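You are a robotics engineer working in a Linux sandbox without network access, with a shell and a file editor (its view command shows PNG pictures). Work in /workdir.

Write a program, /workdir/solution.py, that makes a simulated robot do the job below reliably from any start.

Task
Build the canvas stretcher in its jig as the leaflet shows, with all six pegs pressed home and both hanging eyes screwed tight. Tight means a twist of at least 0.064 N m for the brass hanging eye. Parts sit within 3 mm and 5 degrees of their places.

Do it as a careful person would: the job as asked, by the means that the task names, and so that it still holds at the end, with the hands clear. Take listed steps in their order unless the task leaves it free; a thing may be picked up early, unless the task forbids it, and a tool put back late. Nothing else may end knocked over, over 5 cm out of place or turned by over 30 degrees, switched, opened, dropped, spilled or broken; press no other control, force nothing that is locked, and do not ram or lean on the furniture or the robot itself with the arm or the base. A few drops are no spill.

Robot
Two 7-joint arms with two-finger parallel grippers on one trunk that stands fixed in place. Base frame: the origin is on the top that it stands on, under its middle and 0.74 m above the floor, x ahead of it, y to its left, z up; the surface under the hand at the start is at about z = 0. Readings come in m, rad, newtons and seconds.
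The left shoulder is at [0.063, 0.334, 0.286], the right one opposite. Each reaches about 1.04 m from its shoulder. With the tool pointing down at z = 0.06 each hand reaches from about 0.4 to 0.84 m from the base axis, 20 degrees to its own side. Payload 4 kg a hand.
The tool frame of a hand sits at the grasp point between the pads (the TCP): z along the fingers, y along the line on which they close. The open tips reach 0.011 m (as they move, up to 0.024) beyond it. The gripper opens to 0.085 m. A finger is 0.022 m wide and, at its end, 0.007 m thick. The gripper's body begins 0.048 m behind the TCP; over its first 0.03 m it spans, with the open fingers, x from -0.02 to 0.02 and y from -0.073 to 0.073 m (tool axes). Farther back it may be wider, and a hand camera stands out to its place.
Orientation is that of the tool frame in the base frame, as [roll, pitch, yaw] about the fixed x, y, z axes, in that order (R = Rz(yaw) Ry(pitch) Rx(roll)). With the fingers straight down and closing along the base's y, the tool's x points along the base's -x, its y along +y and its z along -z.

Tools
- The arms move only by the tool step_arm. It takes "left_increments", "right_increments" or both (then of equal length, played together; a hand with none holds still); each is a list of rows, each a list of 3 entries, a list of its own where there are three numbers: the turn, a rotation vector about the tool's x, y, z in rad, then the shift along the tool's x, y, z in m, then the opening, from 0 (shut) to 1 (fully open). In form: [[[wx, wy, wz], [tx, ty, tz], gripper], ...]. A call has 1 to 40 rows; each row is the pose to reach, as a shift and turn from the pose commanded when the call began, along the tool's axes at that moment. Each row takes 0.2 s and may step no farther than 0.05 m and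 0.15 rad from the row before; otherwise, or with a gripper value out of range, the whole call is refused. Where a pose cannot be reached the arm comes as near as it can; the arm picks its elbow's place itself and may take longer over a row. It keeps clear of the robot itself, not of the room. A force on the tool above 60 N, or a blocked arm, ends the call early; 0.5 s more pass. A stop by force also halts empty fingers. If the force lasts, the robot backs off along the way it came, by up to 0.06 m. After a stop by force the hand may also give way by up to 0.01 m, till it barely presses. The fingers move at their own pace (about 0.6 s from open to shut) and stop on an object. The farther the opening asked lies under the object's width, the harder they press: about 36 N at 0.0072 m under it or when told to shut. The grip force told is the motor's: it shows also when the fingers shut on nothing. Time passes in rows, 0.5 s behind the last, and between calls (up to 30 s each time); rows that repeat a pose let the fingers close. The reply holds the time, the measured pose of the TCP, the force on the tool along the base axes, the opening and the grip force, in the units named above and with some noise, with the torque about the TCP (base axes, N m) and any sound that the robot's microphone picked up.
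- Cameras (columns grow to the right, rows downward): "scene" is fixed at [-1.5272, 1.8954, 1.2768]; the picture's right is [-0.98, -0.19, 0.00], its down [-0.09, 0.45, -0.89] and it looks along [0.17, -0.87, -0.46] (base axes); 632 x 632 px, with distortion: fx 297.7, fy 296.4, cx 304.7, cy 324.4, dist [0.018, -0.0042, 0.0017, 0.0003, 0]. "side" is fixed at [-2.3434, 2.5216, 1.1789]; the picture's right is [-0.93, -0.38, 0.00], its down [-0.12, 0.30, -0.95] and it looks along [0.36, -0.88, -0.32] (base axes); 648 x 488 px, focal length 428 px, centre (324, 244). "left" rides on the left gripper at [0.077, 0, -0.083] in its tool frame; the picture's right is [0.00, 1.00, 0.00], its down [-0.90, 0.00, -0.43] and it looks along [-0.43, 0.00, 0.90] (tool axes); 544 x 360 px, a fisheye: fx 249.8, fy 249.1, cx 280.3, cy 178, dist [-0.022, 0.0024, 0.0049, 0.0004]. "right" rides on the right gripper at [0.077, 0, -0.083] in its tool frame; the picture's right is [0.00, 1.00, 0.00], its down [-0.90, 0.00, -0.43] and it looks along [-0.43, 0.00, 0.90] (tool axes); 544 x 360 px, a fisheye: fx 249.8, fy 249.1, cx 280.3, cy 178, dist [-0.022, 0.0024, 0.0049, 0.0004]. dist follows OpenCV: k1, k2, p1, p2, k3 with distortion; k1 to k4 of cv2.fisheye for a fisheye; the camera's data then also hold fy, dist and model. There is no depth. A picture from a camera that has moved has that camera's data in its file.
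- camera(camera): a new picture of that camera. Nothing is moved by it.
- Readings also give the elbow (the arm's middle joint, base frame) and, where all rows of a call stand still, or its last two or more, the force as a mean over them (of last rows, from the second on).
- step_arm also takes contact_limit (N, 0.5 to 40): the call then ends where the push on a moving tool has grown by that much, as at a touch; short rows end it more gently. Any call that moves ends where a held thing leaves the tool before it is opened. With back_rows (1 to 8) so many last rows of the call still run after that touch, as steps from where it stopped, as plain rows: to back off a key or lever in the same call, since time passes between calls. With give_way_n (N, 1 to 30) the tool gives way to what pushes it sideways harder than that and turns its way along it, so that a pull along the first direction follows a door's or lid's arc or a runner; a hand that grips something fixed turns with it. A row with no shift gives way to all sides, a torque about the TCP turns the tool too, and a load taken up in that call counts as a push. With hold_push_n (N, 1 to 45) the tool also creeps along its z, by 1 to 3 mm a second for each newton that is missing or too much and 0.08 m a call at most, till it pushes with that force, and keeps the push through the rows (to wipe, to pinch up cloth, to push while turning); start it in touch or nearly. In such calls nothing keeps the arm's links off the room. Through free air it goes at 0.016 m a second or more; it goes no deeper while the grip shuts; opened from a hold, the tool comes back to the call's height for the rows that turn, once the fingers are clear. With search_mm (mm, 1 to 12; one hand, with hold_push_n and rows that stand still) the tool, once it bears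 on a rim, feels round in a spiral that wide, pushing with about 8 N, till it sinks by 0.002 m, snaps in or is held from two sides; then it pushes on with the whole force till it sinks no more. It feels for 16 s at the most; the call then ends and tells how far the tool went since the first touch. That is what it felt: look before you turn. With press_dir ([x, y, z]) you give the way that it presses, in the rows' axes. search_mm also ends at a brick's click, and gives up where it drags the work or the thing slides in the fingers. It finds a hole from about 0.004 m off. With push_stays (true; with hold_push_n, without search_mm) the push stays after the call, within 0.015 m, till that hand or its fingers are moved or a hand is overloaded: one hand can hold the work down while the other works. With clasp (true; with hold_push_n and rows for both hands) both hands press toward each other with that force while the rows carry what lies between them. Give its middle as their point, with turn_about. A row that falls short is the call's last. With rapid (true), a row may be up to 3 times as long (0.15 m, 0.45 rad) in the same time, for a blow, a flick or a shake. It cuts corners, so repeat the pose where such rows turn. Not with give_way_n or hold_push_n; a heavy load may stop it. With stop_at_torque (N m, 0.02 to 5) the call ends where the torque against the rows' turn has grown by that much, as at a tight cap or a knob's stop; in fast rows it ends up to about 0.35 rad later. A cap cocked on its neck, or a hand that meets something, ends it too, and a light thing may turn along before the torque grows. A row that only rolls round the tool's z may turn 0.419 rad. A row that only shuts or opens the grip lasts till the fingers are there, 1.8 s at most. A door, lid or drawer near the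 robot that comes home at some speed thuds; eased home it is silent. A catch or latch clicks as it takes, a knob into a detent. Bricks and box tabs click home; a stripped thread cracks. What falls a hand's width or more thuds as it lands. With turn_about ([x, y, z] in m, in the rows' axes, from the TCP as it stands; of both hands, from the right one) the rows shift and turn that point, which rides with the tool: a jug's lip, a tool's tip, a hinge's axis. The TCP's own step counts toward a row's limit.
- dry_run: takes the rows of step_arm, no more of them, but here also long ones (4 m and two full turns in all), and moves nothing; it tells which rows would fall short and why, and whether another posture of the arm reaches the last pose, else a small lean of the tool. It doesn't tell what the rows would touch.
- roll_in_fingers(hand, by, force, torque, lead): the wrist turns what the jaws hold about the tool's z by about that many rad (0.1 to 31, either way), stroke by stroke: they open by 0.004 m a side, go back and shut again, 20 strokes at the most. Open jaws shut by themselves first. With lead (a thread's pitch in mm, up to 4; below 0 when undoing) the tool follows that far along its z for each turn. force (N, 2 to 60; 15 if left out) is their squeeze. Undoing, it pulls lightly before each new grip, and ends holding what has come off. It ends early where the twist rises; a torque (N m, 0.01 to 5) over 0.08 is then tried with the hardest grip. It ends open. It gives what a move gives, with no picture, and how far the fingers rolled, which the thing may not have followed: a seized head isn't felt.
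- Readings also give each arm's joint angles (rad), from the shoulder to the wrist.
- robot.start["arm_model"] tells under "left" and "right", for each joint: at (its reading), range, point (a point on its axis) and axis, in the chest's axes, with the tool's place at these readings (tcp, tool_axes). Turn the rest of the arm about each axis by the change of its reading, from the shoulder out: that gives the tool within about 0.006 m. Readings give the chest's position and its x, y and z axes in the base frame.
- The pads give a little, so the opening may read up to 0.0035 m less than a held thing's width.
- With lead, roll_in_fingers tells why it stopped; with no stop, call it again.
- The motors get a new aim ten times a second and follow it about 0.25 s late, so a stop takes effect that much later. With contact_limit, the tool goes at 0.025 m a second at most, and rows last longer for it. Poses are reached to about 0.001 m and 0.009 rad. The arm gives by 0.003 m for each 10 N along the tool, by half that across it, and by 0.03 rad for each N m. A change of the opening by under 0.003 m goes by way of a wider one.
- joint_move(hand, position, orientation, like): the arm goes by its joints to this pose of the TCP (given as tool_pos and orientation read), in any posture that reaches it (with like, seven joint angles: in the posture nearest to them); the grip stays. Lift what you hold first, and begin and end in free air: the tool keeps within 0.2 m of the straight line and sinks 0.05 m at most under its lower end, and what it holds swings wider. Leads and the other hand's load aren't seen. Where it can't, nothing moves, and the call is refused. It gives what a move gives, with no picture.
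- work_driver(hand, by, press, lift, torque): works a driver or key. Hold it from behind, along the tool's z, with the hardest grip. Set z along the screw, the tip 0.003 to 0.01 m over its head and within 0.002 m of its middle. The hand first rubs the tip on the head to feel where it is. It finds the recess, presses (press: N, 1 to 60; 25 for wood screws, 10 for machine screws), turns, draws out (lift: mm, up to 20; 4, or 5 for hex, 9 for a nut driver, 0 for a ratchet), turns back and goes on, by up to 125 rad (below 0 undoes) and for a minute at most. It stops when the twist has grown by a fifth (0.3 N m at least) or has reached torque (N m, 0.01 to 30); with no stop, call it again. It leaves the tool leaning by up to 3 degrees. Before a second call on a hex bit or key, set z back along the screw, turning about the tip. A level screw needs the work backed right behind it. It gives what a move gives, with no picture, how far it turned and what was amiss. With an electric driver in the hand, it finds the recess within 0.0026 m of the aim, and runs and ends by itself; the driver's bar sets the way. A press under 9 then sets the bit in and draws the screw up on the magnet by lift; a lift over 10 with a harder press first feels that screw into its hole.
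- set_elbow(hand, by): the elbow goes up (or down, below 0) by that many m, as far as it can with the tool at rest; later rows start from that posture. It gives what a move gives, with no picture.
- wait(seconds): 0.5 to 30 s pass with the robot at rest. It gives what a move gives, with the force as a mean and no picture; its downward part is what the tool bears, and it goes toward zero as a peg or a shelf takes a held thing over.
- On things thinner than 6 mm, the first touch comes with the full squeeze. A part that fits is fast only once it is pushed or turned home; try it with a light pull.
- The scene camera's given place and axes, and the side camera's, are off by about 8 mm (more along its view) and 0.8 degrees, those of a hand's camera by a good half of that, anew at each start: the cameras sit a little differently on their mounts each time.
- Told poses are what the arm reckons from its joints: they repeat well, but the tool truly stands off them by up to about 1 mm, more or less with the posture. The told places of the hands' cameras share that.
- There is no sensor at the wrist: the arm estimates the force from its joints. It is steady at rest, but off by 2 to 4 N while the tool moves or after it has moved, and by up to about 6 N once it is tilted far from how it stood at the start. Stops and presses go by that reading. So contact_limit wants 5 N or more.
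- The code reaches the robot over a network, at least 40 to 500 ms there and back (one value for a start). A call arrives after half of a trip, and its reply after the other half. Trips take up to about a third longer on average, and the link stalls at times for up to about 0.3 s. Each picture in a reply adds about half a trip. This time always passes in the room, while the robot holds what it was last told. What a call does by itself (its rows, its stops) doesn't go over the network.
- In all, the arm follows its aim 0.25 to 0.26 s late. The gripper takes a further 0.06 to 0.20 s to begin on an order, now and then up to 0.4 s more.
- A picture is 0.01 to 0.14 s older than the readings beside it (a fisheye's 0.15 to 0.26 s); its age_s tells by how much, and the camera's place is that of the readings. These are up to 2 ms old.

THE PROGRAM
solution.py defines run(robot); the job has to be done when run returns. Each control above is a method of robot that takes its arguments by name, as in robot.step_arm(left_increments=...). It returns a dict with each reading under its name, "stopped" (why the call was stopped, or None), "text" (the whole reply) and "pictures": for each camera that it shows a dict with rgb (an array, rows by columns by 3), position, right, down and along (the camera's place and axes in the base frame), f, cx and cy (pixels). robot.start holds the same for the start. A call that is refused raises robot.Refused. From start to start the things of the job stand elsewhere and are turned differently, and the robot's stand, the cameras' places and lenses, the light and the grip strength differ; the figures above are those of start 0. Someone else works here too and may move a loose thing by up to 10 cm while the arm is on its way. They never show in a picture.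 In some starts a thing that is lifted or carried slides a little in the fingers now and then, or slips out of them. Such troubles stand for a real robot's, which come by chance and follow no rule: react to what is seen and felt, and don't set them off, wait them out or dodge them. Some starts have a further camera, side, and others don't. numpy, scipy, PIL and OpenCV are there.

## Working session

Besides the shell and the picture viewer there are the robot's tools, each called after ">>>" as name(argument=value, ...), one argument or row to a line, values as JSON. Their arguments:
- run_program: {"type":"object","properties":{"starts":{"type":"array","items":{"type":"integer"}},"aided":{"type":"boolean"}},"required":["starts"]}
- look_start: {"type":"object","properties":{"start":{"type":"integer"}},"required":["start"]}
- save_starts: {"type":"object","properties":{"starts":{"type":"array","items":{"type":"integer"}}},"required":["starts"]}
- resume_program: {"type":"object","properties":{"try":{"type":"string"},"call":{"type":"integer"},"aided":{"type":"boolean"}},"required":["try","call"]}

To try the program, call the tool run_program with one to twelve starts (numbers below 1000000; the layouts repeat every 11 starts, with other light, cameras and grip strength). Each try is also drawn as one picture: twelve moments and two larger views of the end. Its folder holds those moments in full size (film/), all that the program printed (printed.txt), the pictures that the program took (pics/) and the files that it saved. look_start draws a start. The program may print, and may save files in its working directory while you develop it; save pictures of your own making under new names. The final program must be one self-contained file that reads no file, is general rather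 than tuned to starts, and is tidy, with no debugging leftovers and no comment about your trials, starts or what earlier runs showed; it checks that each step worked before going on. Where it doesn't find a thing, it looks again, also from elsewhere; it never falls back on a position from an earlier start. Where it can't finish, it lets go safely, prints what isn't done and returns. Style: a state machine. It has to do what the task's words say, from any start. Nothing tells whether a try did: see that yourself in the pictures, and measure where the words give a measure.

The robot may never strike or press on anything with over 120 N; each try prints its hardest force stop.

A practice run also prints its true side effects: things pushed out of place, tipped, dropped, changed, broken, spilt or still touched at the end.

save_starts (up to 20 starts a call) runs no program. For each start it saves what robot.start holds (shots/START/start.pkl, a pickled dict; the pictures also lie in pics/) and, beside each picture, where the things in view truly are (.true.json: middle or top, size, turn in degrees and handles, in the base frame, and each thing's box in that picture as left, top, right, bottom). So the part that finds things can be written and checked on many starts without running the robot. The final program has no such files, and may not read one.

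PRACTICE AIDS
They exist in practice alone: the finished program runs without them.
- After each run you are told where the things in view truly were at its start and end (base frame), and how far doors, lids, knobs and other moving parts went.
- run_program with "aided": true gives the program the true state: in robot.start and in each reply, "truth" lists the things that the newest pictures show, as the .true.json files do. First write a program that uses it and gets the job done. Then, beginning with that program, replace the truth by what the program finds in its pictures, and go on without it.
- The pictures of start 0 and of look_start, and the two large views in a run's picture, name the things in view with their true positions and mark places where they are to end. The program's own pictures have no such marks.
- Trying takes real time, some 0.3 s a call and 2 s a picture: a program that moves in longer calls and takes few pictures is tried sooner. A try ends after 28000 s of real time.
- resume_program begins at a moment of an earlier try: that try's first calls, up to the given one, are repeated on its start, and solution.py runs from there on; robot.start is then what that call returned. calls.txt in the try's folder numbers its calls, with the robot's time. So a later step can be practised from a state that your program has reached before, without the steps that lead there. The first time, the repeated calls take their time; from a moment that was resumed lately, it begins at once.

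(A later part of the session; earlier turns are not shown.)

```bash
cd /workdir && ls -la . dev src 2>/dev/null | head -100 && wc -l dev/s*_*.py src/*.py 2>/dev/null
```

```text
.:
total 136
drwxr-xr-x  7 agent agent   4096 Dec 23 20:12 .
drwxr-xr-x 22 root  root    4096 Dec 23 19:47 ..
drwxr-xr-x  2 agent agent   4096 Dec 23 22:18 dev
drwxr-xr-x  2 agent agent   4096 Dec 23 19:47 pics
drwxr-xr-x 28 agent agent   4096 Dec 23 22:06 runs
drwxr-xr-x 15 agent agent   4096 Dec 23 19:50 shots
-rw-r--r--  1 agent agent 103398 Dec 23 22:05 solution.py
drwxr-xr-x  3 agent agent   4096 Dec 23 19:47 start0

dev:
total 280
drwxr-xr-x 2 agent agent  4096 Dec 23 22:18 .
drwxr-xr-x 7 agent agent  4096 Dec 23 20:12 ..
-rw-r--r-- 1 agent agent  2765 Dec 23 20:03 base.py
-rw-r--r-- 1 agent agent   512 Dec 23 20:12 build.py
-rw-r--r-- 1 agent agent  3191 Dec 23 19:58 cal0.py
-rw-r--r-- 1 agent agent  3732 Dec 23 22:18 ds.py
-rw-r--r-- 1 agent agent 97871 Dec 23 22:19 lib.py
-rw-r--r-- 1 agent agent   689 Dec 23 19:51 mont.py
-rw-r--r-- 1 agent agent  3078 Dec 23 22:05 probe.py
-rw-r--r-- 1 agent agent  2447 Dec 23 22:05 proxy.py
-rwxr-xr-x 1 agent agent   133 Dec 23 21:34 py
-rw-r--r-- 1 agent agent  3943 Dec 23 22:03 s1_geometry.py
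-rw-r--r-- 1 agent agent 19124 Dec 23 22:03 s2_arm.py
-rw-r--r-- 1 agent agent 11604 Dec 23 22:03 s3_camera.py
-rw-r--r-- 1 agent agent  6657 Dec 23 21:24 s4_shapes.py
-rw-r--r-- 1 agent agent 14463 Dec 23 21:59 s5_finders.py
-rw-r--r-- 1 agent agent  8813 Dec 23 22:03 s6_scene.py
-rw-r--r-- 1 agent agent 11017 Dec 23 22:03 s7_grasps.py
-rw-r--r-- 1 agent agent  6476 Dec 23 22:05 s8_hands.py
-rw-r--r-- 1 agent agent 15774 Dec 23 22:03 s9_job.py
-rwxr-xr-x 1 agent agent   143 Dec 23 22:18 show
-rw-r--r-- 1 agent agent  3689 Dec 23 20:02 vis0.py
-rw-r--r-- 1 agent agent  1449 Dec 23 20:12 x1.py
-rw-r--r-- 1 agent agent  2281 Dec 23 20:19 x2.py
-rw-r--r-- 1 agent agent   468 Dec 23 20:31 x3.py
-rw-r--r-- 1 agent agent   683 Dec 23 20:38 x4.py
-rw-r--r-- 1 agent agent  1208 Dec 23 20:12 xbase.py
-rw-r--r-- 1 agent agent  2088 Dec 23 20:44 xs.py
-rw-r--r-- 1 agent agent  1794 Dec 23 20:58 xs2.py
  135 dev/s1_geometry.py
  374 dev/s2_arm.py
  215 dev/s3_camera.py
  136 dev/s4_shapes.py
  268 dev/s5_finders.py
  164 dev/s6_scene.py
  197 dev/s7_grasps.py
  139 dev/s8_hands.py
  327 dev/s9_job.py
 1955 total
```

```bash
cd /workdir && cat dev/s1_geometry.py dev/s2_arm.py
```

```text
"""Builds the canvas stretcher in its jig: long bars, short bars, brace, six pegs, two hanging eyes.

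The job is a state machine (class Job, at the end). It rests on three layers: a model of the arms
that plans clear paths, hand cameras that calibrate themselves, and finders that fit the shapes of
the parts to the pictures. Lengths are in metres, angles in radians, poses are 4 x 4 matrices.
"""
import contextlib
import itertools
from dataclasses import dataclass, field

import cv2
import numpy as np
from scipy.ndimage import gaussian_filter1d, maximum_filter
from scipy.optimize import least_squares
from scipy.spatial.transform import Rotation

# ------------------------------------------------------------------------------------- geometry

X, Y, Z = np.eye(3)
DEG = np.pi / 180


def unit(v):
    v = np.asarray(v, float)
    return v / (np.linalg.norm(v, axis=-1, keepdims=True) + 1e-12)


def frame(origin=(0, 0, 0), axes=np.eye(3)):
    pose = np.eye(4)
    pose[:3, :3], pose[:3, 3] = axes, origin
    return pose


def turn(rotvec):
    return frame(axes=Rotation.from_rotvec(rotvec).as_matrix())


def level(x, y, z, yaw=0.0):
    return frame((x, y, z)) @ turn(yaw * Z)


def along(origin, z_axis, y_hint):
    """The frame at origin with this z axis, and its y axis as near to the hint as it can be."""
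    z = unit(z_axis)
    x = unit(np.cross(y_hint, z))
    return frame(origin, np.array([x, np.cross(z, x), z]).T)


def inverse(pose):
    return frame(-pose[:3, :3].T @ pose[:3, 3], pose[:3, :3].T)


def apply(pose, points):
    return np.asarray(points, float) @ pose[:3, :3].T + pose[:3, 3]


def moved(pose, offset):
    """The pose shifted along the base axes."""
    return frame(offset) @ pose


def raised(poses, height):
    return moved(poses, height * Z)


def rotvec_of(axes):
    return Rotation.from_matrix(axes).as_rotvec()


def between(a, b, t):
    """The pose at the share t of the straight way from a to b."""
    step = inverse(a) @ b
    return a @ frame(t * step[:3, 3]) @ turn(t * rotvec_of(step[:3, :3]))


def distance(a, b):
    return float(np.linalg.norm(a[:3, 3] - b[:3, 3]))


def swing_between(a, b):
    return float(np.linalg.norm(rotvec_of(a[:3, :3].T @ b[:3, :3])))


def angle(u, v):
    return float(np.arccos(np.clip(unit(u) @ unit(v), -1, 1)))


def heading(direction):
    return float(np.arctan2(direction[1], direction[0]))


def compass(yaw):
    return np.array([np.cos(yaw), np.sin(yaw), 0.0])


def grid(*values):
    return np.array(list(itertools.product(*values)), float)


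@dataclass(eq=False)
class Box:
    pose: np.ndarray
    half: tuple

    def distance(self, points):
        """Signed distance of the points from the box."""
        out = np.abs((points - self.pose[:3, 3]) @ self.pose[:3, :3]) - self.half
        return np.linalg.norm(np.maximum(out, 0), axis=-1) + np.minimum(out.max(-1), 0)

    def hides(self, eye, points, margin=-0.001):
        """Which of the sight lines from the eye to the points pass through the box, grown by the margin."""
        start, half = (eye - self.pose[:3, 3]) @ self.pose[:3, :3], np.array(self.half) + margin
        way = (points - eye) @ self.pose[:3, :3] + 1e-12
        low, high = (-half - start) / way, (half - start) / way
        enter, leave = np.minimum(low, high).max(-1), np.maximum(low, high).min(-1)
        return (enter < leave) & (enter < 1) & (leave > 0)

    def corners(self):
        return apply(self.pose, grid(*[(-h, h) for h in self.half]))


def slab(pose, xs, ys, zs):
    """The box that spans these ranges in the axes of the pose."""
    spans = np.array([xs, ys, zs], float)
    return Box(pose @ frame(spans.mean(1)), np.abs(spans[:, 1] - spans[:, 0]) / 2)


class Trouble(Exception):
    """A step did not work; the state machine gets the hand clear and decides what comes next."""


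class Surprise(Trouble):
    """The bench is not as it was known, so it has to be surveyed again."""


# ------------------------------------------------------------------------------------- the arms

FULL_GAP = 0.085
FINGER_HALF_WIDTH = 0.011
JOINT_MARGIN = np.array([0.05, 0.05, 0.05, 0.03, 0.05, 0.04, 0.06])
LEAST_ELBOW_BEND = 0.3
COLUMN_RADIUS = 0.048
TOUCH_FORCE = 6
POLE = [slab(np.eye(4), (-0.2, 0.025), (-0.025, 0.025), (0, 0.9)),
        slab(np.eye(4), (-0.09, 0.078), (-0.055, 0.055), (0, 0.115))]


def tip_reach(gap):
    """How far the finger tips stand beyond the TCP: they swing forward as they close."""
    link = 0.057
    return 0.024 - link + np.sqrt(link ** 2 - (gap / 2 - 0.005) ** 2)


def finger_points(gap):
    """Points on the outside of both finger ends, in the tool frame."""
    rows = [(x, side * (gap / 2 + back * thickness), tip_reach(gap) - depth)
            for depth, thickness in ((0, 0.007), (0.004, 0.007), (0.009, 0.008), (0.015, 0.012),
                                     (0.024, 0.013), (0.034, 0.014))
            for x in np.linspace(-FINGER_HALF_WIDTH, FINGER_HALF_WIDTH, 4)
            for back in (0, 1) for side in (-1, 1)]
    return np.array(rows)


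def hand_balls(gap, tips=True):
    """The hand from its finger tips to the wrist, as rows of x, y, z, radius in the tool frame."""
    tip = tip_reach(gap)
    one_side = [(0, gap / 2 + 0.008, tip - 0.044, 0.014), (0, gap / 2 + 0.018, tip - 0.056, 0.017),
                (0, 0.044 + 0.17 * gap, -0.062, 0.019), (0, 0.05 + 0.08 * gap, -0.078, 0.019),
                (0, 0.014, -0.076, 0.03), (0.06, 0.024, -0.155, 0.026)]
    if tips:
        one_side += [(x, gap / 2 + 0.004, tip - depth, 0.006)
                     for x in (-0.006, 0.006) for depth in (0.005, 0.022)]
    balls = [(x, side * y, z, r) for x, y, z, r in one_side for side in (-1, 1)]
    balls += [(0, 0, z, 0.04) for z in np.arange(-0.12, -0.29, -0.032)]
    balls += [(-0.038, 0, -0.102, 0.027), (0.082, 0, -0.101, 0.022), (0.052, 0, -0.118, 0.012)]
    return np.array(balls)


def place_balls(poses, balls):
    return balls[:, :3] @ poses[:, :3, :3].transpose(0, 2, 1) + poses[:, None, :3, 3]


def box_clearance(centres, radii, boxes):
    """For each set of balls, the least gap to any of the boxes."""
    least = np.full(len(centres), 1.0)
    for box in boxes:
        least = np.minimum(least, (box.distance(centres) - radii).min(1))
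    return least


def ball_clearance(centres, radii, others, other_radii):
    """For each set of balls, the least gap to its (or the one) set of other balls."""
    squares = ((centres ** 2).sum(-1)[..., None] + (others ** 2).sum(-1)[..., None, :]
               - 2 * centres @ np.swapaxes(others, -1, -2))
    return (np.sqrt(np.maximum(squares, 0)) - radii[:, None] - other_radii).min((1, 2))


class Chain:
    """Kinematics of one arm; every method takes a batch of postures."""

    LINK_RADII = np.array([0.058] * 8 + [0.048] * 6)

    def __init__(self, model, chest):
        self.rest = np.array(model["at"])
        self.low, self.high = np.array(model["range"]).T + [JOINT_MARGIN, -JOINT_MARGIN]
        self.low[3] = LEAST_ELBOW_BEND
        self.points = np.array(model["point"]) + chest
        self.axes = unit(model["axis"])
        self.tool = frame(model["tcp"] + chest, Rotation.from_matrix(np.array(model["tool_axes"]).T).as_matrix())
        self.foot = self.points[0] * [1, 1, 0]
        self.column = grid([self.foot[0]], [self.foot[1]], np.linspace(0, self.points[1, 2], 13), [COLUMN_RADIUS])

    def forward(self, postures):
        """Tool poses, and a point on and the direction of each joint's axis."""
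        change = np.atleast_2d(postures) - self.rest
        poses = np.tile(np.eye(4), (len(change), 1, 1))
        points, axes = np.zeros((2, len(change), 7, 3))
        for j, (point, axis) in enumerate(zip(self.points, self.axes)):
            points[:, j] = poses[:, :3, :3] @ point + poses[:, :3, 3]
            axes[:, j] = poses[:, :3, :3] @ axis
            twist = np.zeros((4, 4))
            twist[:3, :3] = np.cross(np.eye(3), axis)
            twist[:3, 3] = np.cross(point, axis)
            a = change[:, j, None, None]
            poses = poses @ (np.eye(4) + np.sin(a) * twist + (1 - np.cos(a)) * (twist @ twist))
        return poses @ self.tool, points, axes

    def solve(self, goals, seeds, rounds=25):
        """Postures near the seeds that reach the goals, and which of them do."""
        postures = np.clip(seeds, self.low, self.high)
        for _ in range(rounds):
            poses, points, axes = self.forward(postures)
            error = np.c_[goals[:, :3, 3] - poses[:, :3, 3],
                          0.3 * rotvec_of(goals[:, :3, :3] @ poses[:, :3, :3].transpose(0, 2, 1))]
            reached = np.linalg.norm(error, axis=1) < 0.001
            if reached.all():
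                break
            slopes = np.concatenate([np.cross(axes, poses[:, None, :3, 3] - points), 0.3 * axes], 2)
            for _ in range(2):
                square = slopes.transpose(0, 2, 1) @ slopes + 1e-4 * np.eye(6)
                step = (slopes @ np.linalg.solve(square, error[..., None]))[..., 0]
                slopes[((postures >= self.high) & (step > 0)) | ((postures <= self.low) & (step < 0))] = 0
            step /= np.maximum(1, np.abs(step).max(1, keepdims=True) / 0.4)
            postures = np.clip(postures + step, self.low, self.high)
        return postures, reached

    def links(self, points):
        """Centres of the balls that stand for the upper arm and the forearm."""
        shoulder, elbow, wrist = points[:, 1, None], points[:, 3, None], points[:, 5, None]
        return np.concatenate([shoulder + np.linspace(0, 1, 8)[:, None] * (elbow - shoulder),
                               elbow + np.linspace(1 / 6, 1, 6)[:, None] * (wrist - elbow)], 1)

    def body(self, posture):
        """The column, the links and the open hand as rows of x, y, z, radius."""
        poses, points, _ = self.forward(posture)
        hand = hand_balls(FULL_GAP)
        return np.r_[self.column, np.c_[self.links(points)[0], self.LINK_RADII], np.c_[place_balls(poses, hand)[0], hand[:, 3]]]

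    def seeds(self, goals, count):
        """For each goal, rough elbow-up postures that face it, with elbow and wrist varied."""
        wrists = goals[:, :3, 3] - 0.3 * goals[:, :3, 2] - self.points[1]
        facing = np.arctan2(wrists[:, 1], wrists[:, 0]) * np.sign(self.axes[0, 2])
        spread = np.random.default_rng(0).uniform(-1, 1, (count, 7))
        seeds = np.tile([0, 0.6, 0, 1.6, 0, 0.9, 0] + spread * [0.3, 0.3, 1.3, 0.4, 1.2, 0.7, 2.8], (len(goals), 1, 1))
        seeds[..., 0] += facing[:, None]
        return seeds


class Planner:
    """Finds postures and joint paths for one arm that keep clear of the robot and of the room."""

    TRAVEL_MARGIN = 0.012
    SELF_MARGIN = 0.008

    def __init__(self, arm, other, boxes, gap, load=None):
        """load: balls (in the tool frame) of what the hand carries."""
        self.arm, self.chain, self.boxes = arm, arm.chain, boxes
        self.tall = [box for box in boxes if box.corners()[:, 2].max() > 0.08]
        self.carrying = load is not None
        self.balls = hand_balls(gap) if load is None else np.r_[hand_balls(gap), load]
        robot = np.r_[arm.chain.column, other.chain.body(other.posture)]
        self.robot, self.robot_radii = robot[:, :3], robot[:, 3]

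    def body_clearance(self, poses, points):
        """The least gap from the arm to the robot itself, and from its links to the room."""
        hand, links, radii = place_balls(poses, self.balls), self.chain.links(points), self.balls[:, 3]
        own = len(self.chain.column)
        gaps = [ball_clearance(hand, radii, self.robot, self.robot_radii),
                ball_clearance(hand, radii, links[:, :6], Chain.LINK_RADII[:6]),
                ball_clearance(links, Chain.LINK_RADII, self.robot[own:], self.robot_radii[own:]) - 0.015,
                box_clearance(np.concatenate([hand, links], 1), np.r_[radii, Chain.LINK_RADII], POLE),
                box_clearance(links, Chain.LINK_RADII, self.tall) - 0.01,
                (links[..., 2] - Chain.LINK_RADII).min(1) - 0.07]
        return np.min(gaps, 0)

    def clearance(self, postures):
        poses, points, _ = self.chain.forward(postures)
        hand, radii = place_balls(poses, self.balls), self.balls[:, 3]
        return np.min([self.body_clearance(poses, points), box_clearance(hand, radii, self.boxes),
                       (hand[..., 2] - radii).min(1)], 0)

    def hand_clearance(self, poses, gaps):
        """The least gap from the hand alone to the room and the columns, true to the finger tips."""
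        body = hand_balls(max(gaps), tips=False)
        centres, columns = place_balls(poses, body), slice(2 * len(self.chain.column))
        least = ball_clearance(centres, body[:, 3], self.robot[columns], self.robot_radii[columns]) - self.SELF_MARGIN
        tips = place_balls(poses, np.vstack([finger_points(gap) for gap in gaps]))
        for points, radii in ((tips, 0), (centres, body[:, 3] + 0.003)):
            least = np.minimum(least, (points[..., 2] - radii).min(1))
            for box in self.boxes + POLE:
                if box.distance(points[:, ::7]).min() < np.max(radii) + 0.04:
                    alive = least > 0
                    least[alive] = np.minimum(least[alive], box_clearance(points[alive], radii, [box]))
        return least

    def postures(self, starts, ends=None, near=None, count=10):
        """For each start pose, the best posture from which the tool can go straight on to the end
        pose, and its cost (infinite where there is none)."""
        near = self.arm.posture if near is None else near
        seeds = self.chain.seeds(starts, count)
        seeds[:, 0] = near
        postures, good = self.chain.solve(np.repeat(starts, count, 0), seeds.reshape(-1, 7))
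        index = np.flatnonzero(good)
        cost = np.full(len(postures), np.inf)
        if len(index):
            first = last = postures[index]
            room = self.clearance(first)
            fine = room > self.SELF_MARGIN
            if ends is not None:
                last, reached = self.chain.solve(ends[index // count], first, 12)
                poses, points, _ = self.chain.forward(last)
                room = np.minimum(room, self.body_clearance(poses, points))
                fine &= reached & (room > self.SELF_MARGIN) & (np.abs(last - first).max(1) < 0.8)
            slack = np.min([np.minimum(q - self.chain.low, self.chain.high - q) for q in (first, last)], 0)
            costs = (0.3 * np.abs(first - near).max(1) + 0.05 * np.abs(first - near).sum(1)
                     + np.exp(-slack / 0.08).sum(1) + np.exp(-room / 0.012)
                     + 0.5 * np.maximum(np.abs(first[:, [2, 4]]) - 1.6, 0).sum(1)
                     + 2 * np.maximum(0.25 - last[:, 5], 0))
            cost[index] = np.where(fine, costs, np.inf)
        best = cost.reshape(-1, count).argmin(1) + count * np.arange(len(starts))
        return postures[best], cost[best]

    def route(self, goal):
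        """Postures to pass through on the way to the goal posture, or None."""
        start = self.arm.posture
        ends = np.array([start, goal])
        end_room = np.minimum(self.clearance(ends), self.TRAVEL_MARGIN) - 0.002
        end_heights = self.chain.forward(ends)[0][:, 2, 3]

        def clear(a, b, ceiling=1.0):
            way = np.linspace(a, b, int(np.abs(b - a).max() / 0.025) + 2)
            away = np.abs(way[:, None] - ends).max(2)
            needed = np.minimum(self.TRAVEL_MARGIN, (end_room + 0.03 * away).min(1))
            tool = self.chain.forward(way)[0][:, :3, 3]
            sag = min(tool[0, 2], tool[-1, 2]) - tool[:, 2].min()
            bow = np.linalg.norm(tool - np.linspace(tool[0], tool[-1], len(tool)), axis=1).max()
            return (sag < 0.04 and bow < 0.15 and tool[:, 2].max() < ceiling
                    and (self.clearance(way) > needed).all())

        for rise in (0.03, 0.07, 0.15) if self.carrying else (1.0,):
            ceiling = end_heights.max() + rise
            if clear(start, goal, ceiling):
                return [goal]
            for path in self.bowed_paths(start, goal, min(rise, 0.12) - 0.015):
                if all(clear(a, b, ceiling) for a, b in zip(path, path[1:])):
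                    return self.shortened(path, lambda a, b: clear(a, b, ceiling))
        path = self.random_path(start, goal, clear)
        return path and self.shortened(path, clear)

    def bowed_paths(self, start, goal, rise):
        """Paths on which the tool keeps its attitude and bows up and aside from the straight line."""
        a, b = self.chain.forward([start, goal])[0]
        shares = np.linspace(0, 1, int(max(np.abs(goal - start).max() / 0.35, distance(a, b) / 0.08)) + 3)[1:-1]
        seeds = start + np.outer(shares, goal - start)
        swung = self.chain.forward(seeds)[0]
        aside = np.cross(Z, unit((b - a)[:3, 3] * [1, 1, 0]))
        for offset, up in itertools.product((0, 0.06, -0.06, 0.13, -0.13, 0.2, -0.2), (rise / 2, rise)):
            goals = [along((1 - t) * a[:3, 3] + t * b[:3, 3] + np.sin(np.pi * t) * offset * aside + up * Z,
                           (1 - t) * a[:3, 2] + t * b[:3, 2], pose[:3, 1]) for t, pose in zip(shares, swung)]
            postures, reached = self.chain.solve(np.array(goals), seeds, 15)
            path = [start, *postures[reached], goal]
            if np.abs(np.diff(path, axis=0)).max() < 1.2:
                yield path

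    def random_path(self, start, goal, clear):
        """Two trees of postures grow from both ends until they meet."""
        rng = np.random.default_rng(1)
        trees = [[[start]], [[goal]]]
        for attempt in range(400):
            middle = start + rng.random() * (goal - start)
            target = np.clip(middle + rng.normal(0, 0.3 + attempt / 400, 7), self.chain.low, self.chain.high)
            tips = []
            for tree in trees[::1 if attempt % 2 else -1]:
                branch = min(tree, key=lambda path: np.linalg.norm(path[-1] - target))
                while (step := np.abs(target - branch[-1]).max()) > 1e-9:
                    following = branch[-1] + (target - branch[-1]) * min(1, 0.5 / step)
                    if not clear(branch[-1], following):
                        break
                    branch = branch + [following]
                    tree.append(branch)
                target = branch[-1]
                tips.append(branch)
            if np.allclose(tips[0][-1], tips[1][-1]):
                from_start, from_goal = tips[::1 if attempt % 2 else -1]
                return from_start + from_goal[-2::-1]
        return None

    @staticmethod
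    def shortened(path, clear):
        """The path without its start and without the postures that it can do without."""
        kept, i = [], 0
        while i < len(path) - 1:
            i = next(j for j in range(len(path) - 1, i, -1) if j == i + 1 or clear(path[i], path[j]))
            kept.append(path[i])
        return kept


class Arm:
    """One arm with its gripper and camera: sends the calls and keeps track of what was commanded."""

    def __init__(self, robot, name, readings):
        self.robot, self.name, self.readings = robot, name, readings
        self.chain = Chain(robot.start["arm_model"][name], np.array(robot.start["chest position"]))
        self.aim = self.pose
        self.opening = self.gap
        self.camera_fix, self.cast = np.zeros(6), None

    @property
    def pose(self):
        axes = Rotation.from_euler("xyz", self.readings[self.name + "_orientation"]).as_matrix()
        return frame(self.readings[self.name + "_tool_pos"], axes)

    @property
    def posture(self):
        return np.array(self.readings[self.name + "_joint angles"])

    @property
    def gap(self):
        return self.readings[self.name + "_finger_gap"]

    @property
    def wrist_roll(self):
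        """How far the last joint is turned about the tool's z."""
        return self.posture[6] * np.sign(self.chain.axes[6] @ self.chain.tool[:3, 2])

    def call(self, control, **arguments):
        try:
            reply = getattr(self.robot, control)(**arguments)
        except self.robot.Refused as refusal:
            raise Trouble(f"{control} was refused: {refusal}") from None
        self.readings.update(reply)
        return reply

    def go(self, *goals, step=0.02, rest=0, **options):
        """Straight through the goals, then still for so many rows. Returns what stopped it, if anything."""
        rows, last, opening = [], self.aim, float(np.clip(self.opening / FULL_GAP, 0, 1))
        for goal in goals:
            count = int(max(distance(last, goal) / step, swing_between(last, goal) / 0.14)) + 1
            for share in np.arange(1, count + 1) / count:
                row = inverse(self.aim) @ between(last, goal, share)
                rows.append([rotvec_of(row[:3, :3]).tolist(), row[:3, 3].tolist(), opening])
            last = goal
        reply = self.call("step_arm", **{self.name + "_increments": rows + rows[-1:] * rest}, **options)
        followed = not (reply["stopped"] or "hold_push_n" in options or "out of reach" in reply["text"])
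        self.aim = goals[-1] if followed else self.pose
        return reply["stopped"]

    def touch_down(self, goal, beyond):
        """Gently down to the goal and a little beyond, or till it touches. Returns how far above the goal it ends."""
        self.go(raised(goal, -beyond), step=max(0.002, distance(self.aim, goal) / 25), contact_limit=TOUCH_FORCE)
        return self.pose[2, 3] - goal[2, 3]

    def rise(self, height):
        return self.go(raised(self.aim, height))

    def roll(self, by):
        self.go(self.aim @ turn(by / 2 * Z), self.aim @ turn(by * Z))

    def settle(self, goal, within=0.0004, swing=0.004, tries=3):
        """Goes to the goal and takes up what the joints leave over."""
        self.go(goal, rest=1)
        for _ in range(tries):
            if distance(self.pose, goal) < within and swing_between(self.pose, goal) < swing:
                break
            self.go(between(self.aim, self.aim @ inverse(self.pose) @ goal, 0.7), rest=1)

    def set_gap(self, gap):
        if gap != self.opening:
            self.opening = gap
            self.go(self.aim)

    def swing(self, posture, pose=None):
        """By the joints to the posture, or to the pose in the posture nearest to it."""
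        pose = self.chain.forward(posture)[0][0] if pose is None else pose
        reply = self.call("joint_move", hand=self.name, position=pose[:3, 3].tolist(), like=posture.tolist(),
                          orientation=Rotation.from_matrix(pose[:3, :3]).as_euler("xyz").tolist())
        self.aim = self.pose if reply["stopped"] else pose
        if reply["stopped"]:
            raise Trouble(reply["stopped"])

    def travel(self, planner, posture, pose=None):
        path = planner.route(posture)
        if not path:
            raise Trouble(f"no clear path for the {self.name} arm")
        for waypoint in path[:-1]:
            self.swing(waypoint)
        self.swing(path[-1], pose)
```

```bash
cd /workdir && cat dev/s3_camera.py dev/s4_shapes.py
```

```text
# ------------------------------------------------------------------------------------- pictures

MOUNT = along((0.077, 0, -0.083), (-0.43, 0, 0.903), Y) @ turn(np.pi / 2 * Z)
LENS_FIELD = 59 * DEG
BENCH_TINT = (-0.06, 0.13)


def ramp(values, low, high):
    return np.clip((values - low) / (high - low), 0, 1)


def viewpoint(target, reach, yaw, slant):
    """The tool pose whose camera looks at the target from this far, slanted from straight down."""
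    attitude = turn(yaw * Z) @ turn((25.5 * DEG - slant) * Y) @ turn(np.pi * Y)
    camera = attitude @ MOUNT
    return moved(attitude, target - reach * camera[:3, 2] - camera[:3, 3])


def colour_cast(tints):
    """The tint that grey has in a camera's pictures, told by the green bench top."""
    green = tints[:, 1] - 3 * tints[:, 0]
    bench = np.median(tints[green > np.percentile(green, 85)], 0)
    for _ in range(5):
        bench = np.median(tints[np.linalg.norm(tints - bench, axis=1) < 0.05], 0)
    return bench - np.float32(BENCH_TINT)


def disc(width):
    return cv2.getStructuringElement(cv2.MORPH_ELLIPSE, (width, width))


def matte(rgb, rough):
    """A rough mask made true to the picture: a pixel on its rim is a mix of the colours on both sides."""
    core = cv2.morphologyEx(np.float32(rough > 0.5), cv2.MORPH_OPEN, disc(3))
    near = cv2.dilate(core, disc(7))
    inner, outer = (cv2.GaussianBlur(rgb * weights[..., None], (13, 13), 1.3)
                    / (cv2.GaussianBlur(weights, (13, 13), 1.3)[..., None] + 1e-12)
                    for weights in (cv2.GaussianBlur(core, (7, 7), 1.3) ** 6, 1 - near))
    share = ((rgb - outer) * (inner - outer)).sum(-1) / (((inner - outer) ** 2).sum(-1) + 1)
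    redder = np.log((rgb[..., 0] + 8) / (rgb[..., 1] + 8) * (outer[..., 1] + 8) / (outer[..., 0] + 8))
    return np.maximum(near * np.clip(share, 0, ramp(redder, 0.02, 0.15)), cv2.erode(core, disc(5)))


def material_maps(rgb, light, tints):
    """How much each pixel looks like each material. Tints are log(red / green), log(green / blue)."""
    red, yellow = tints[..., 0], tints[..., 1]
    peg = ramp(np.minimum(red - 0.6 * yellow - 0.11, red - 0.2), -0.04, 0.04)
    glare = ramp(light, 5.45, 5.53)
    grey = ramp(np.hypot(red, yellow - 0.02), 0.11, 0.06)
    gold = cv2.GaussianBlur(yellow + 0.3 * red, (0, 0), 0.6)
    thin_gold = cv2.morphologyEx(gold, cv2.MORPH_TOPHAT, disc(13))
    return {"wood": np.maximum(ramp(np.minimum(red + 0.02, yellow - 0.16), -0.02, 0.03) * (1 - peg), glare),
            "plate": grey * (1 - glare), "paper": ramp(red - yellow, -0.13, -0.07) * ramp(light, 4.3, 4.7),
            "bright": np.exp(light - 5), "green": -5 * red, "peg": matte(np.float32(rgb), peg),
            "brass": ramp(thin_gold, 0.04, 0.24) * (1 - cv2.dilate(peg, np.ones((3, 3))))}


class View:
    """One picture of a hand's fisheye camera, with the place that it was taken from."""

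    def __init__(self, picture, arm, blockers):
        """blockers: balls (x, y, z, radius in the base frame) that stand for the robot's body."""
        self.rgb, self.arm, self.tool, self.gap = picture["rgb"], arm, arm.pose, arm.gap
        self.focal, self.middle = np.array([picture["f"], picture["fy"]]), np.array([picture["cx"], picture["cy"]])
        self.lens = np.r_[picture["dist"][::-1], 1]
        axes = Rotation.from_matrix(np.array([picture[key] for key in ("right", "down", "along")]).T)
        self.told = frame(picture["position"], axes.as_matrix())
        self.correct(arm.camera_fix)
        self.free = self.free_pixels(blockers)
        logs = np.log(cv2.GaussianBlur(self.rgb.astype(np.float32), (0, 0), 0.6) + 8)
        self.light = logs[..., :2].mean(2)
        if arm.cast is None:
            arm.cast = colour_cast(-np.diff(logs)[self.free > 0])
        self.maps = material_maps(self.rgb, self.light, -np.diff(logs) - arm.cast)

    def correct(self, fix):
        self.pose = self.told @ frame(fix[:3]) @ turn(fix[3:])
        self.eye = self.pose[:3, 3]

    def project(self, points):
        local = (points - self.eye) @ self.pose[:3, :3]
        aside = np.hypot(local[..., 0], local[..., 1]) + 1e-12
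        off_axis = np.minimum(np.arctan2(aside, local[..., 2]), 1.5)
        spread = off_axis * np.polyval(self.lens, off_axis ** 2) / aside
        return local[..., :2] * spread[..., None] * self.focal + self.middle

    def rays(self, pixels):
        flat = (pixels - self.middle) / self.focal
        spread = off_axis = np.linalg.norm(flat, axis=-1, keepdims=True) + 1e-12
        for _ in range(6):
            off_axis = spread / np.polyval(self.lens, np.minimum(off_axis, 1.5) ** 2)
        return np.concatenate([flat * np.sin(off_axis) / spread, np.cos(off_axis)], -1) @ self.pose[:3, :3].T

    def sample(self, image, points):
        """The image's values at these points, which come as an array of rows by columns by 3."""
        pixels = self.project(points).astype(np.float32)
        return cv2.remap(image, pixels[..., 0], pixels[..., 1], cv2.INTER_LINEAR)

    def slopes(self, pose, points):
        """Pixels of points that are given in the pose's axes, and how a small shift and turn of the pose moves them."""
        nudges = np.concatenate([np.broadcast_to(np.eye(3), (len(points), 3, 3)), np.cross(np.eye(3), points[:, None])], 1)
        pixels = self.project(apply(pose, points))
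        return pixels, (self.project(apply(pose, points[:, None] + 1e-5 * nudges)) - pixels[:, None]) / 1e-5

    def shows(self, points, boxes=()):
        """Which of the points are in the picture, with neither the robot nor a box in front of them."""
        return (self.sample(self.free, points[None])[0] > 0.99) & ~self.hidden(points, boxes)

    def hidden(self, points, boxes):
        return np.any([np.zeros(points.shape[:-1], bool)] + [box.hides(self.eye, points) for box in boxes], 0)

    def in_front_of(self, point, reach, boxes):
        """Those of the boxes that may hide something within reach of the point."""
        return [box for box in boxes if box.hides(self.eye, point, reach)]

    def free_pixels(self, blockers):
        """1 where the picture shows the room, 0 where it shows the robot or the lens's rim."""
        free = np.zeros(self.rgb.shape[:2], np.uint8)
        cv2.circle(free, np.int32(self.middle), int(LENS_FIELD * self.focal[0]), 1, -1)
        tip = tip_reach(self.gap)
        for side in (-1, 1):
            inner = side * self.gap / 2
            links = [slab(self.tool, (-0.0115, 0.0115), (inner, inner + side * 0.009), (tip - 0.04, tip)),
                     slab(self.tool, (-0.014, 0.014), (inner + side * 0.004, inner + side * 0.015), (tip - 0.05, tip - 0.012)),
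                     slab(self.tool, (-0.02, 0.02), (inner - side * 0.002, side * 0.07), (tip - 0.075, tip - 0.04)),
                     slab(self.tool, (-0.03, 0.03), (0, side * 0.07), (-0.08, -0.06))]
            for link in links:
                cv2.fillConvexPoly(free, cv2.convexHull(np.int32(self.project(link.corners()))), 0)
        rim = np.array([compass(yaw) for yaw in np.arange(0, 360, 30) * DEG])
        for *centre, radius in blockers:
            away = centre - self.eye
            if angle(away, self.pose[:3, 2]) < LENS_FIELD + np.arcsin(min(1, radius / np.linalg.norm(away))):
                outline = apply(along(centre, away, self.pose[:3, 0] + 1e-3), radius * rim)
                cv2.fillConvexPoly(free, cv2.convexHull(np.int32(self.project(outline))), 0)
        return cv2.erode(free, np.ones((5, 5)), borderValue=0).astype(np.float32)


def floor_points(low, high, height, cell):
    """A level grid of points; its rows run along x, its columns along y."""
    xs, ys = np.meshgrid(np.arange(low[0], high[0], cell), np.arange(low[1], high[1], cell), indexing="ij")
    return np.dstack([xs, ys, np.full_like(xs, height)])


def track_texture(views):
    """Spots on the bench that three or more of the views show: their pixels in each view, or NaN."""
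    spots = np.array([view.eye - view.pose[:3, 2] * view.eye[2] / view.pose[2, 2] for view in views])
    points = floor_points(spots.min(0) - 0.12, spots.max(0) + 0.12, 0.006, 0.001)
    maps, masks = [], []
    for view in views:
        light = view.sample(view.light, points)
        detail = cv2.GaussianBlur(light, (0, 0), 0.8) - cv2.GaussianBlur(light, (0, 0), 8)
        maps.append(np.uint8(np.clip(128 + 300 * detail, 0, 255)))
        usable = (view.sample(view.free, points) > 0.99) & (unit(view.eye - points)[..., 2] > 0.6)
        masks.append(cv2.erode(np.uint8(usable), np.ones((19, 19)), borderValue=0))
    tracks, flow = [], dict(winSize=(15, 15), maxLevel=2)
    for first, mask in zip(maps, masks):
        corners = cv2.goodFeaturesToTrack(first, 200, 0.01, 12, mask=mask, blockSize=7)
        if corners is None:
            continue
        pixels = []
        for view, other, usable in zip(views, maps, masks):
            there = cv2.calcOpticalFlowPyrLK(first, other, corners, None, **flow)[0]
            back = cv2.calcOpticalFlowPyrLK(other, first, there, None, **flow)[0]
            cells = there[:, 0, ::-1]
            good = usable[tuple(np.clip(np.int32(cells), 0, np.array(usable.shape) - 1).T)] > 0
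            good &= np.linalg.norm(back - corners, axis=2)[:, 0] < 0.5
            found = view.project(points[0, 0] + 0.001 * cells @ np.eye(3)[:2])
            pixels.append(np.where(good[:, None], found, np.nan))
        tracks.append(pixels)
    tracks = np.concatenate(tracks, 1) if tracks else np.zeros((len(views), 0, 2))
    return tracks[:, np.isfinite(tracks[..., 0]).sum(0) >= 3]


def meeting_points(eyes, rays, weights):
    """For each column of rays (views by points by 3), the point that is nearest to them all."""
    across = (np.eye(3) - rays[..., None] * rays[..., None, :]) * weights[..., None, None]
    pull = np.einsum("vnij,vj->ni", across, eyes)
    return np.linalg.solve(across.sum(0) + 1e-9 * np.eye(3), pull[..., None])[..., 0]


def calibrate(views, fix):
    """How the camera truly sits on its mount: the shift and turn that make the views agree with
    each other and with the bench top at z = 0. None if they show too little to tell."""
    for first_scale in (3, 1):
        tracks = track_texture(views)
        weights = seen = np.isfinite(tracks[..., 0]) * 1.0
        if len(seen[0]) < 60:
            return None
        local = [view.rays(np.nan_to_num(pixels)) @ view.pose[:3, :3] for view, pixels in zip(views, tracks)]

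        def misses(fix):
            for view in views:
                view.correct(fix)
            eyes = np.array([view.eye for view in views])
            rays = np.array([ray @ view.pose[:3, :3].T for view, ray in zip(views, local)])
            points = meeting_points(eyes, rays, weights)
            return (unit(points - eyes[:, None]) - rays) * views[0].focal[0], points[:, 2]

        def residuals(fix):
            errors, heights = misses(fix)
            return np.r_[(errors * np.sqrt(weights)[..., None]).ravel(), 150 * heights * on_bench, fix * 100]

        on_bench = 0
        for scale in (first_scale, 1, 0.7, 0.5, 0.5):
            fix = least_squares(residuals, fix, x_scale=0.001, max_nfev=4).x
            errors, heights = misses(fix)
            weights = seen / (1 + (errors ** 2).sum(-1) / scale ** 2) ** 2
            agreed = weights.sum(0) > 1.8
            if agreed.sum() < 40:
                return None
            lowest = heights[agreed & (heights < np.percentile(heights[agreed], 20) + 0.003)]
            on_bench = agreed & (np.abs(heights - np.median(lowest)) < 0.002) & (first_scale == 1)
    return fix


# ------------------------------------------------------------------------------------- the parts

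BAR_HEIGHT, PLATE_TOP, FENCE_TOP = 0.018, 0.017, 0.025
FRAME_TOP = PLATE_TOP + BAR_HEIGHT
SPAN_X, SPAN_Y = 0.0985, 0.1365
HOLE_RADIUS, PILOT_RADIUS = 0.005, 0.002


def edge(start, end, height, drop=0.0):
    """Samples of a level edge whose face lies on its left: rows of point, outward direction, and
    how far the wall below the edge drops if that wall has the face's colour."""
    start, end = np.array([*start, height]), np.array([*end, height])
    count = int(np.linalg.norm(end - start) / 0.009) + 2
    shares = (np.arange(count) + 1) / (count + 1)
    return np.c_[start + np.outer(shares, end - start), np.tile([*np.cross(unit(end - start), Z), drop], (count, 1))]


def rectangle(xs, ys, height, drop=0.0):
    corners = [(xs[0], ys[0]), (xs[1], ys[0]), (xs[1], ys[1]), (xs[0], ys[1])]
    return np.vstack([edge(corners[i - 1], corners[i], height, drop) for i in range(4)])


def rim(x, y, height, radius):
    ring = np.array([compass(yaw) for yaw in np.arange(0, 360, 22.5) * DEG])
    return np.c_[[x, y, height] + radius * ring, -ring, np.zeros(len(ring))]


def framed(xs, ys, band):
    """A pattern for the coarse search: the material inside the rectangle, none in a band round it."""
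    before, after = np.array([-band, -0.003]), np.array([0.003, band])
    return [(*xs, *ys, 1.0), (*(xs[0] + before), *ys, -0.15), (*(xs[1] + after), *ys, -0.15),
            (*xs, *(ys[0] + before), -0.3), (*xs, *(ys[1] + after), -0.3)]


@dataclass(eq=False)
class Kind:
    """The shape of a thing in its own axes."""
    name: str
    material: str
    solids: list = field(default_factory=list)      # x, y and z ranges of the boxes that hold it
    pattern: list = None                            # x range, y range and weight of patches, from above
    outline: np.ndarray = None                      # samples of its edges
    balls: np.ndarray = None                        # balls that fill it; a small part's tip is its origin
    hold: float = 0.0                               # how far from its tip a small part is gripped
    width: float = 0.0                              # its width between the jaws

    @property
    def size(self):
        return np.ptp(self.solids[0], axis=1)


def bar_kind(name, length, width, holes, notches=()):
    x, y = length / 2, width / 2
    stops = [-x, *notches, x]
    heights = itertools.cycle([BAR_HEIGHT / 2, BAR_HEIGHT] if notches else [BAR_HEIGHT])
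    spans = list(zip(stops, stops[1:], heights))
    edges = [edge((a, -y), (b, -y), z) for a, b, z in spans] + [edge((b, y), (a, y), z) for a, b, z in spans]
    edges += [edge((x, -y), (x, y), spans[0][2]), edge((-x, y), (-x, -y), spans[0][2])]
    edges += [rim(at, 0, spans[0][2], radius) for at, radius in holes]
    balls = grid(np.linspace(0.008 - x, x - 0.008, 14), (0.008 - y, y - 0.008), [BAR_HEIGHT / 2], [0.011])
    return Kind(name, "wood", [((-x, x), (-y, y), (0, BAR_HEIGHT))], framed((-x, x), (-y, y), 0.012),
                np.vstack(edges), balls, width=width)


def jig_kind():
    fences = [((0.1153, 0.1288), (0.104, 0.1669)), ((0.06, 0.1288), (0.1534, 0.1669)), ((0.07, 0.0817), (0.0706, 0.095))]
    drop = FENCE_TOP - PLATE_TOP
    corner = [(0.1288, 0.104), (0.1153, 0.104), (0.1153, 0.1534), (0.06, 0.1534), (0.06, 0.1669)]
    quarter = np.vstack([rectangle(*fences[2], FENCE_TOP, drop)]
                        + [edge(b, a, FENCE_TOP, drop) for a, b in zip(corner, corner[1:])])
    signs = grid((-1, 1), (-1, 1))
    solids = [((-0.132, 0.132), (-0.17, 0.17), (0, PLATE_TOP))]
    solids += [(sx * np.array(xs), sy * np.array(ys), (0, FENCE_TOP)) for sx, sy in signs for xs, ys in fences]
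    pattern = [(*sorted(xs), *sorted(ys), -0.04) for xs, ys, _ in solids[1:]]
    pattern += [(*patch[:4], patch[4] if patch[4] > 0 else patch[4] / 2) for patch in framed(*solids[0][:2], 0.018)]
    return Kind("jig", "plate", solids, pattern, np.vstack([quarter * [sx, sy, 1, sx, sy, 1, 1] for sx, sy in signs]))


def peg_board_kind():
    block, top = ((-0.11, 0.11), (-0.05, 0.05)), 0.026
    holes = [rim(x, y, top, 0.0025 if x > 0.05 else 0.0055) for x in (-0.085, -0.035, 0.015, 0.085) for y in (-0.025, 0.025)]
    return Kind("peg board", "wood", [(*block, (0, top)), ((-0.12, 0.14), (-0.06, 0.19), (0, 0.006))],
                framed(*block, 0.015), np.vstack([rectangle(*block, top), *holes]))


def ring_of_balls(radius, height, ball, count):
    return [(*(radius * compass(yaw))[:2], height, ball) for yaw in np.arange(count) * 2 * np.pi / count]


def peg_kind():
    balls = [(0, 0, z, 0.00475) for z in np.arange(0.006, 0.018, 0.0028)] + ring_of_balls(0.0018, 0.0022, 0.0022, 6)
    for z, ball in ((0.018, 0.002), (0.0208, 0.003), (0.0237, 0.003), (0.0265, 0.002)):
        balls += ring_of_balls(0.008 - ball, z, ball, 14)
    return Kind("peg", "peg", [((-0.008, 0.008), (-0.008, 0.008), (0, 0.0285))],
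                balls=np.array(balls + [(0, 0, 0.0223, 0.0062)]), hold=0.0223, width=0.016)


def eye_kind():
    balls = [(0, 0, z, 0.0018) for z in np.arange(0.0018, 0.017, 0.0018)] + ring_of_balls(0.0035, 0.0145, 0.0015, 10)
    balls += [(x, 0, 0.027 + y, r) for x, y, _, r in ring_of_balls(0.0093, 0, 0.0017, 32)]
    return Kind("eye", "brass", [((-0.011, 0.011), (-0.003, 0.003), (0, 0.038))],
                balls=np.array(balls), hold=0.027, width=0.022)


END_HOLES = [(-SPAN_X, HOLE_RADIUS), (SPAN_X, HOLE_RADIUS)]
LONG_BAR = bar_kind("long bar", 0.305, 0.032, [(x, HOLE_RADIUS) for x in (-SPAN_Y, 0, SPAN_Y)], (-0.1205, -0.012, 0.012, 0.1205))
SHORT_BAR = bar_kind("short bar", 0.229, 0.032, END_HOLES + [(0, PILOT_RADIUS)])
BRACE = bar_kind("brace", 0.229, 0.024, END_HOLES)
JIG, PEG_BOARD, PEG, EYE = jig_kind(), peg_board_kind(), peg_kind(), eye_kind()
LEAFLET = Kind("leaflet", "paper", pattern=[(0, 0.018, -0.21, 0.21, 1), (-0.025, 0, -0.24, 0.24, -1),
                                            (0, 0.009, -0.24, -0.21, -0.1), (0, 0.009, 0.21, 0.24, -0.1)])


@dataclass(eq=False)
class Thing:
    kind: Kind
    pose: np.ndarray
    quality: float = 1.0

    @property
    def boxes(self):
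        return [slab(self.pose, *spans) for spans in self.kind.solids]

    @property
    def centre(self):
        return apply(self.pose, np.mean(self.kind.solids[0], 1))


    @property
    def balls(self):
        return np.c_[apply(self.pose, self.kind.balls[:, :3]), self.kind.balls[:, 3]]

    def carried(self, pose):
        """The thing in the base frame, if its own pose is given in the axes of this pose."""
        return Thing(self.kind, pose @ self.pose, self.quality)
```

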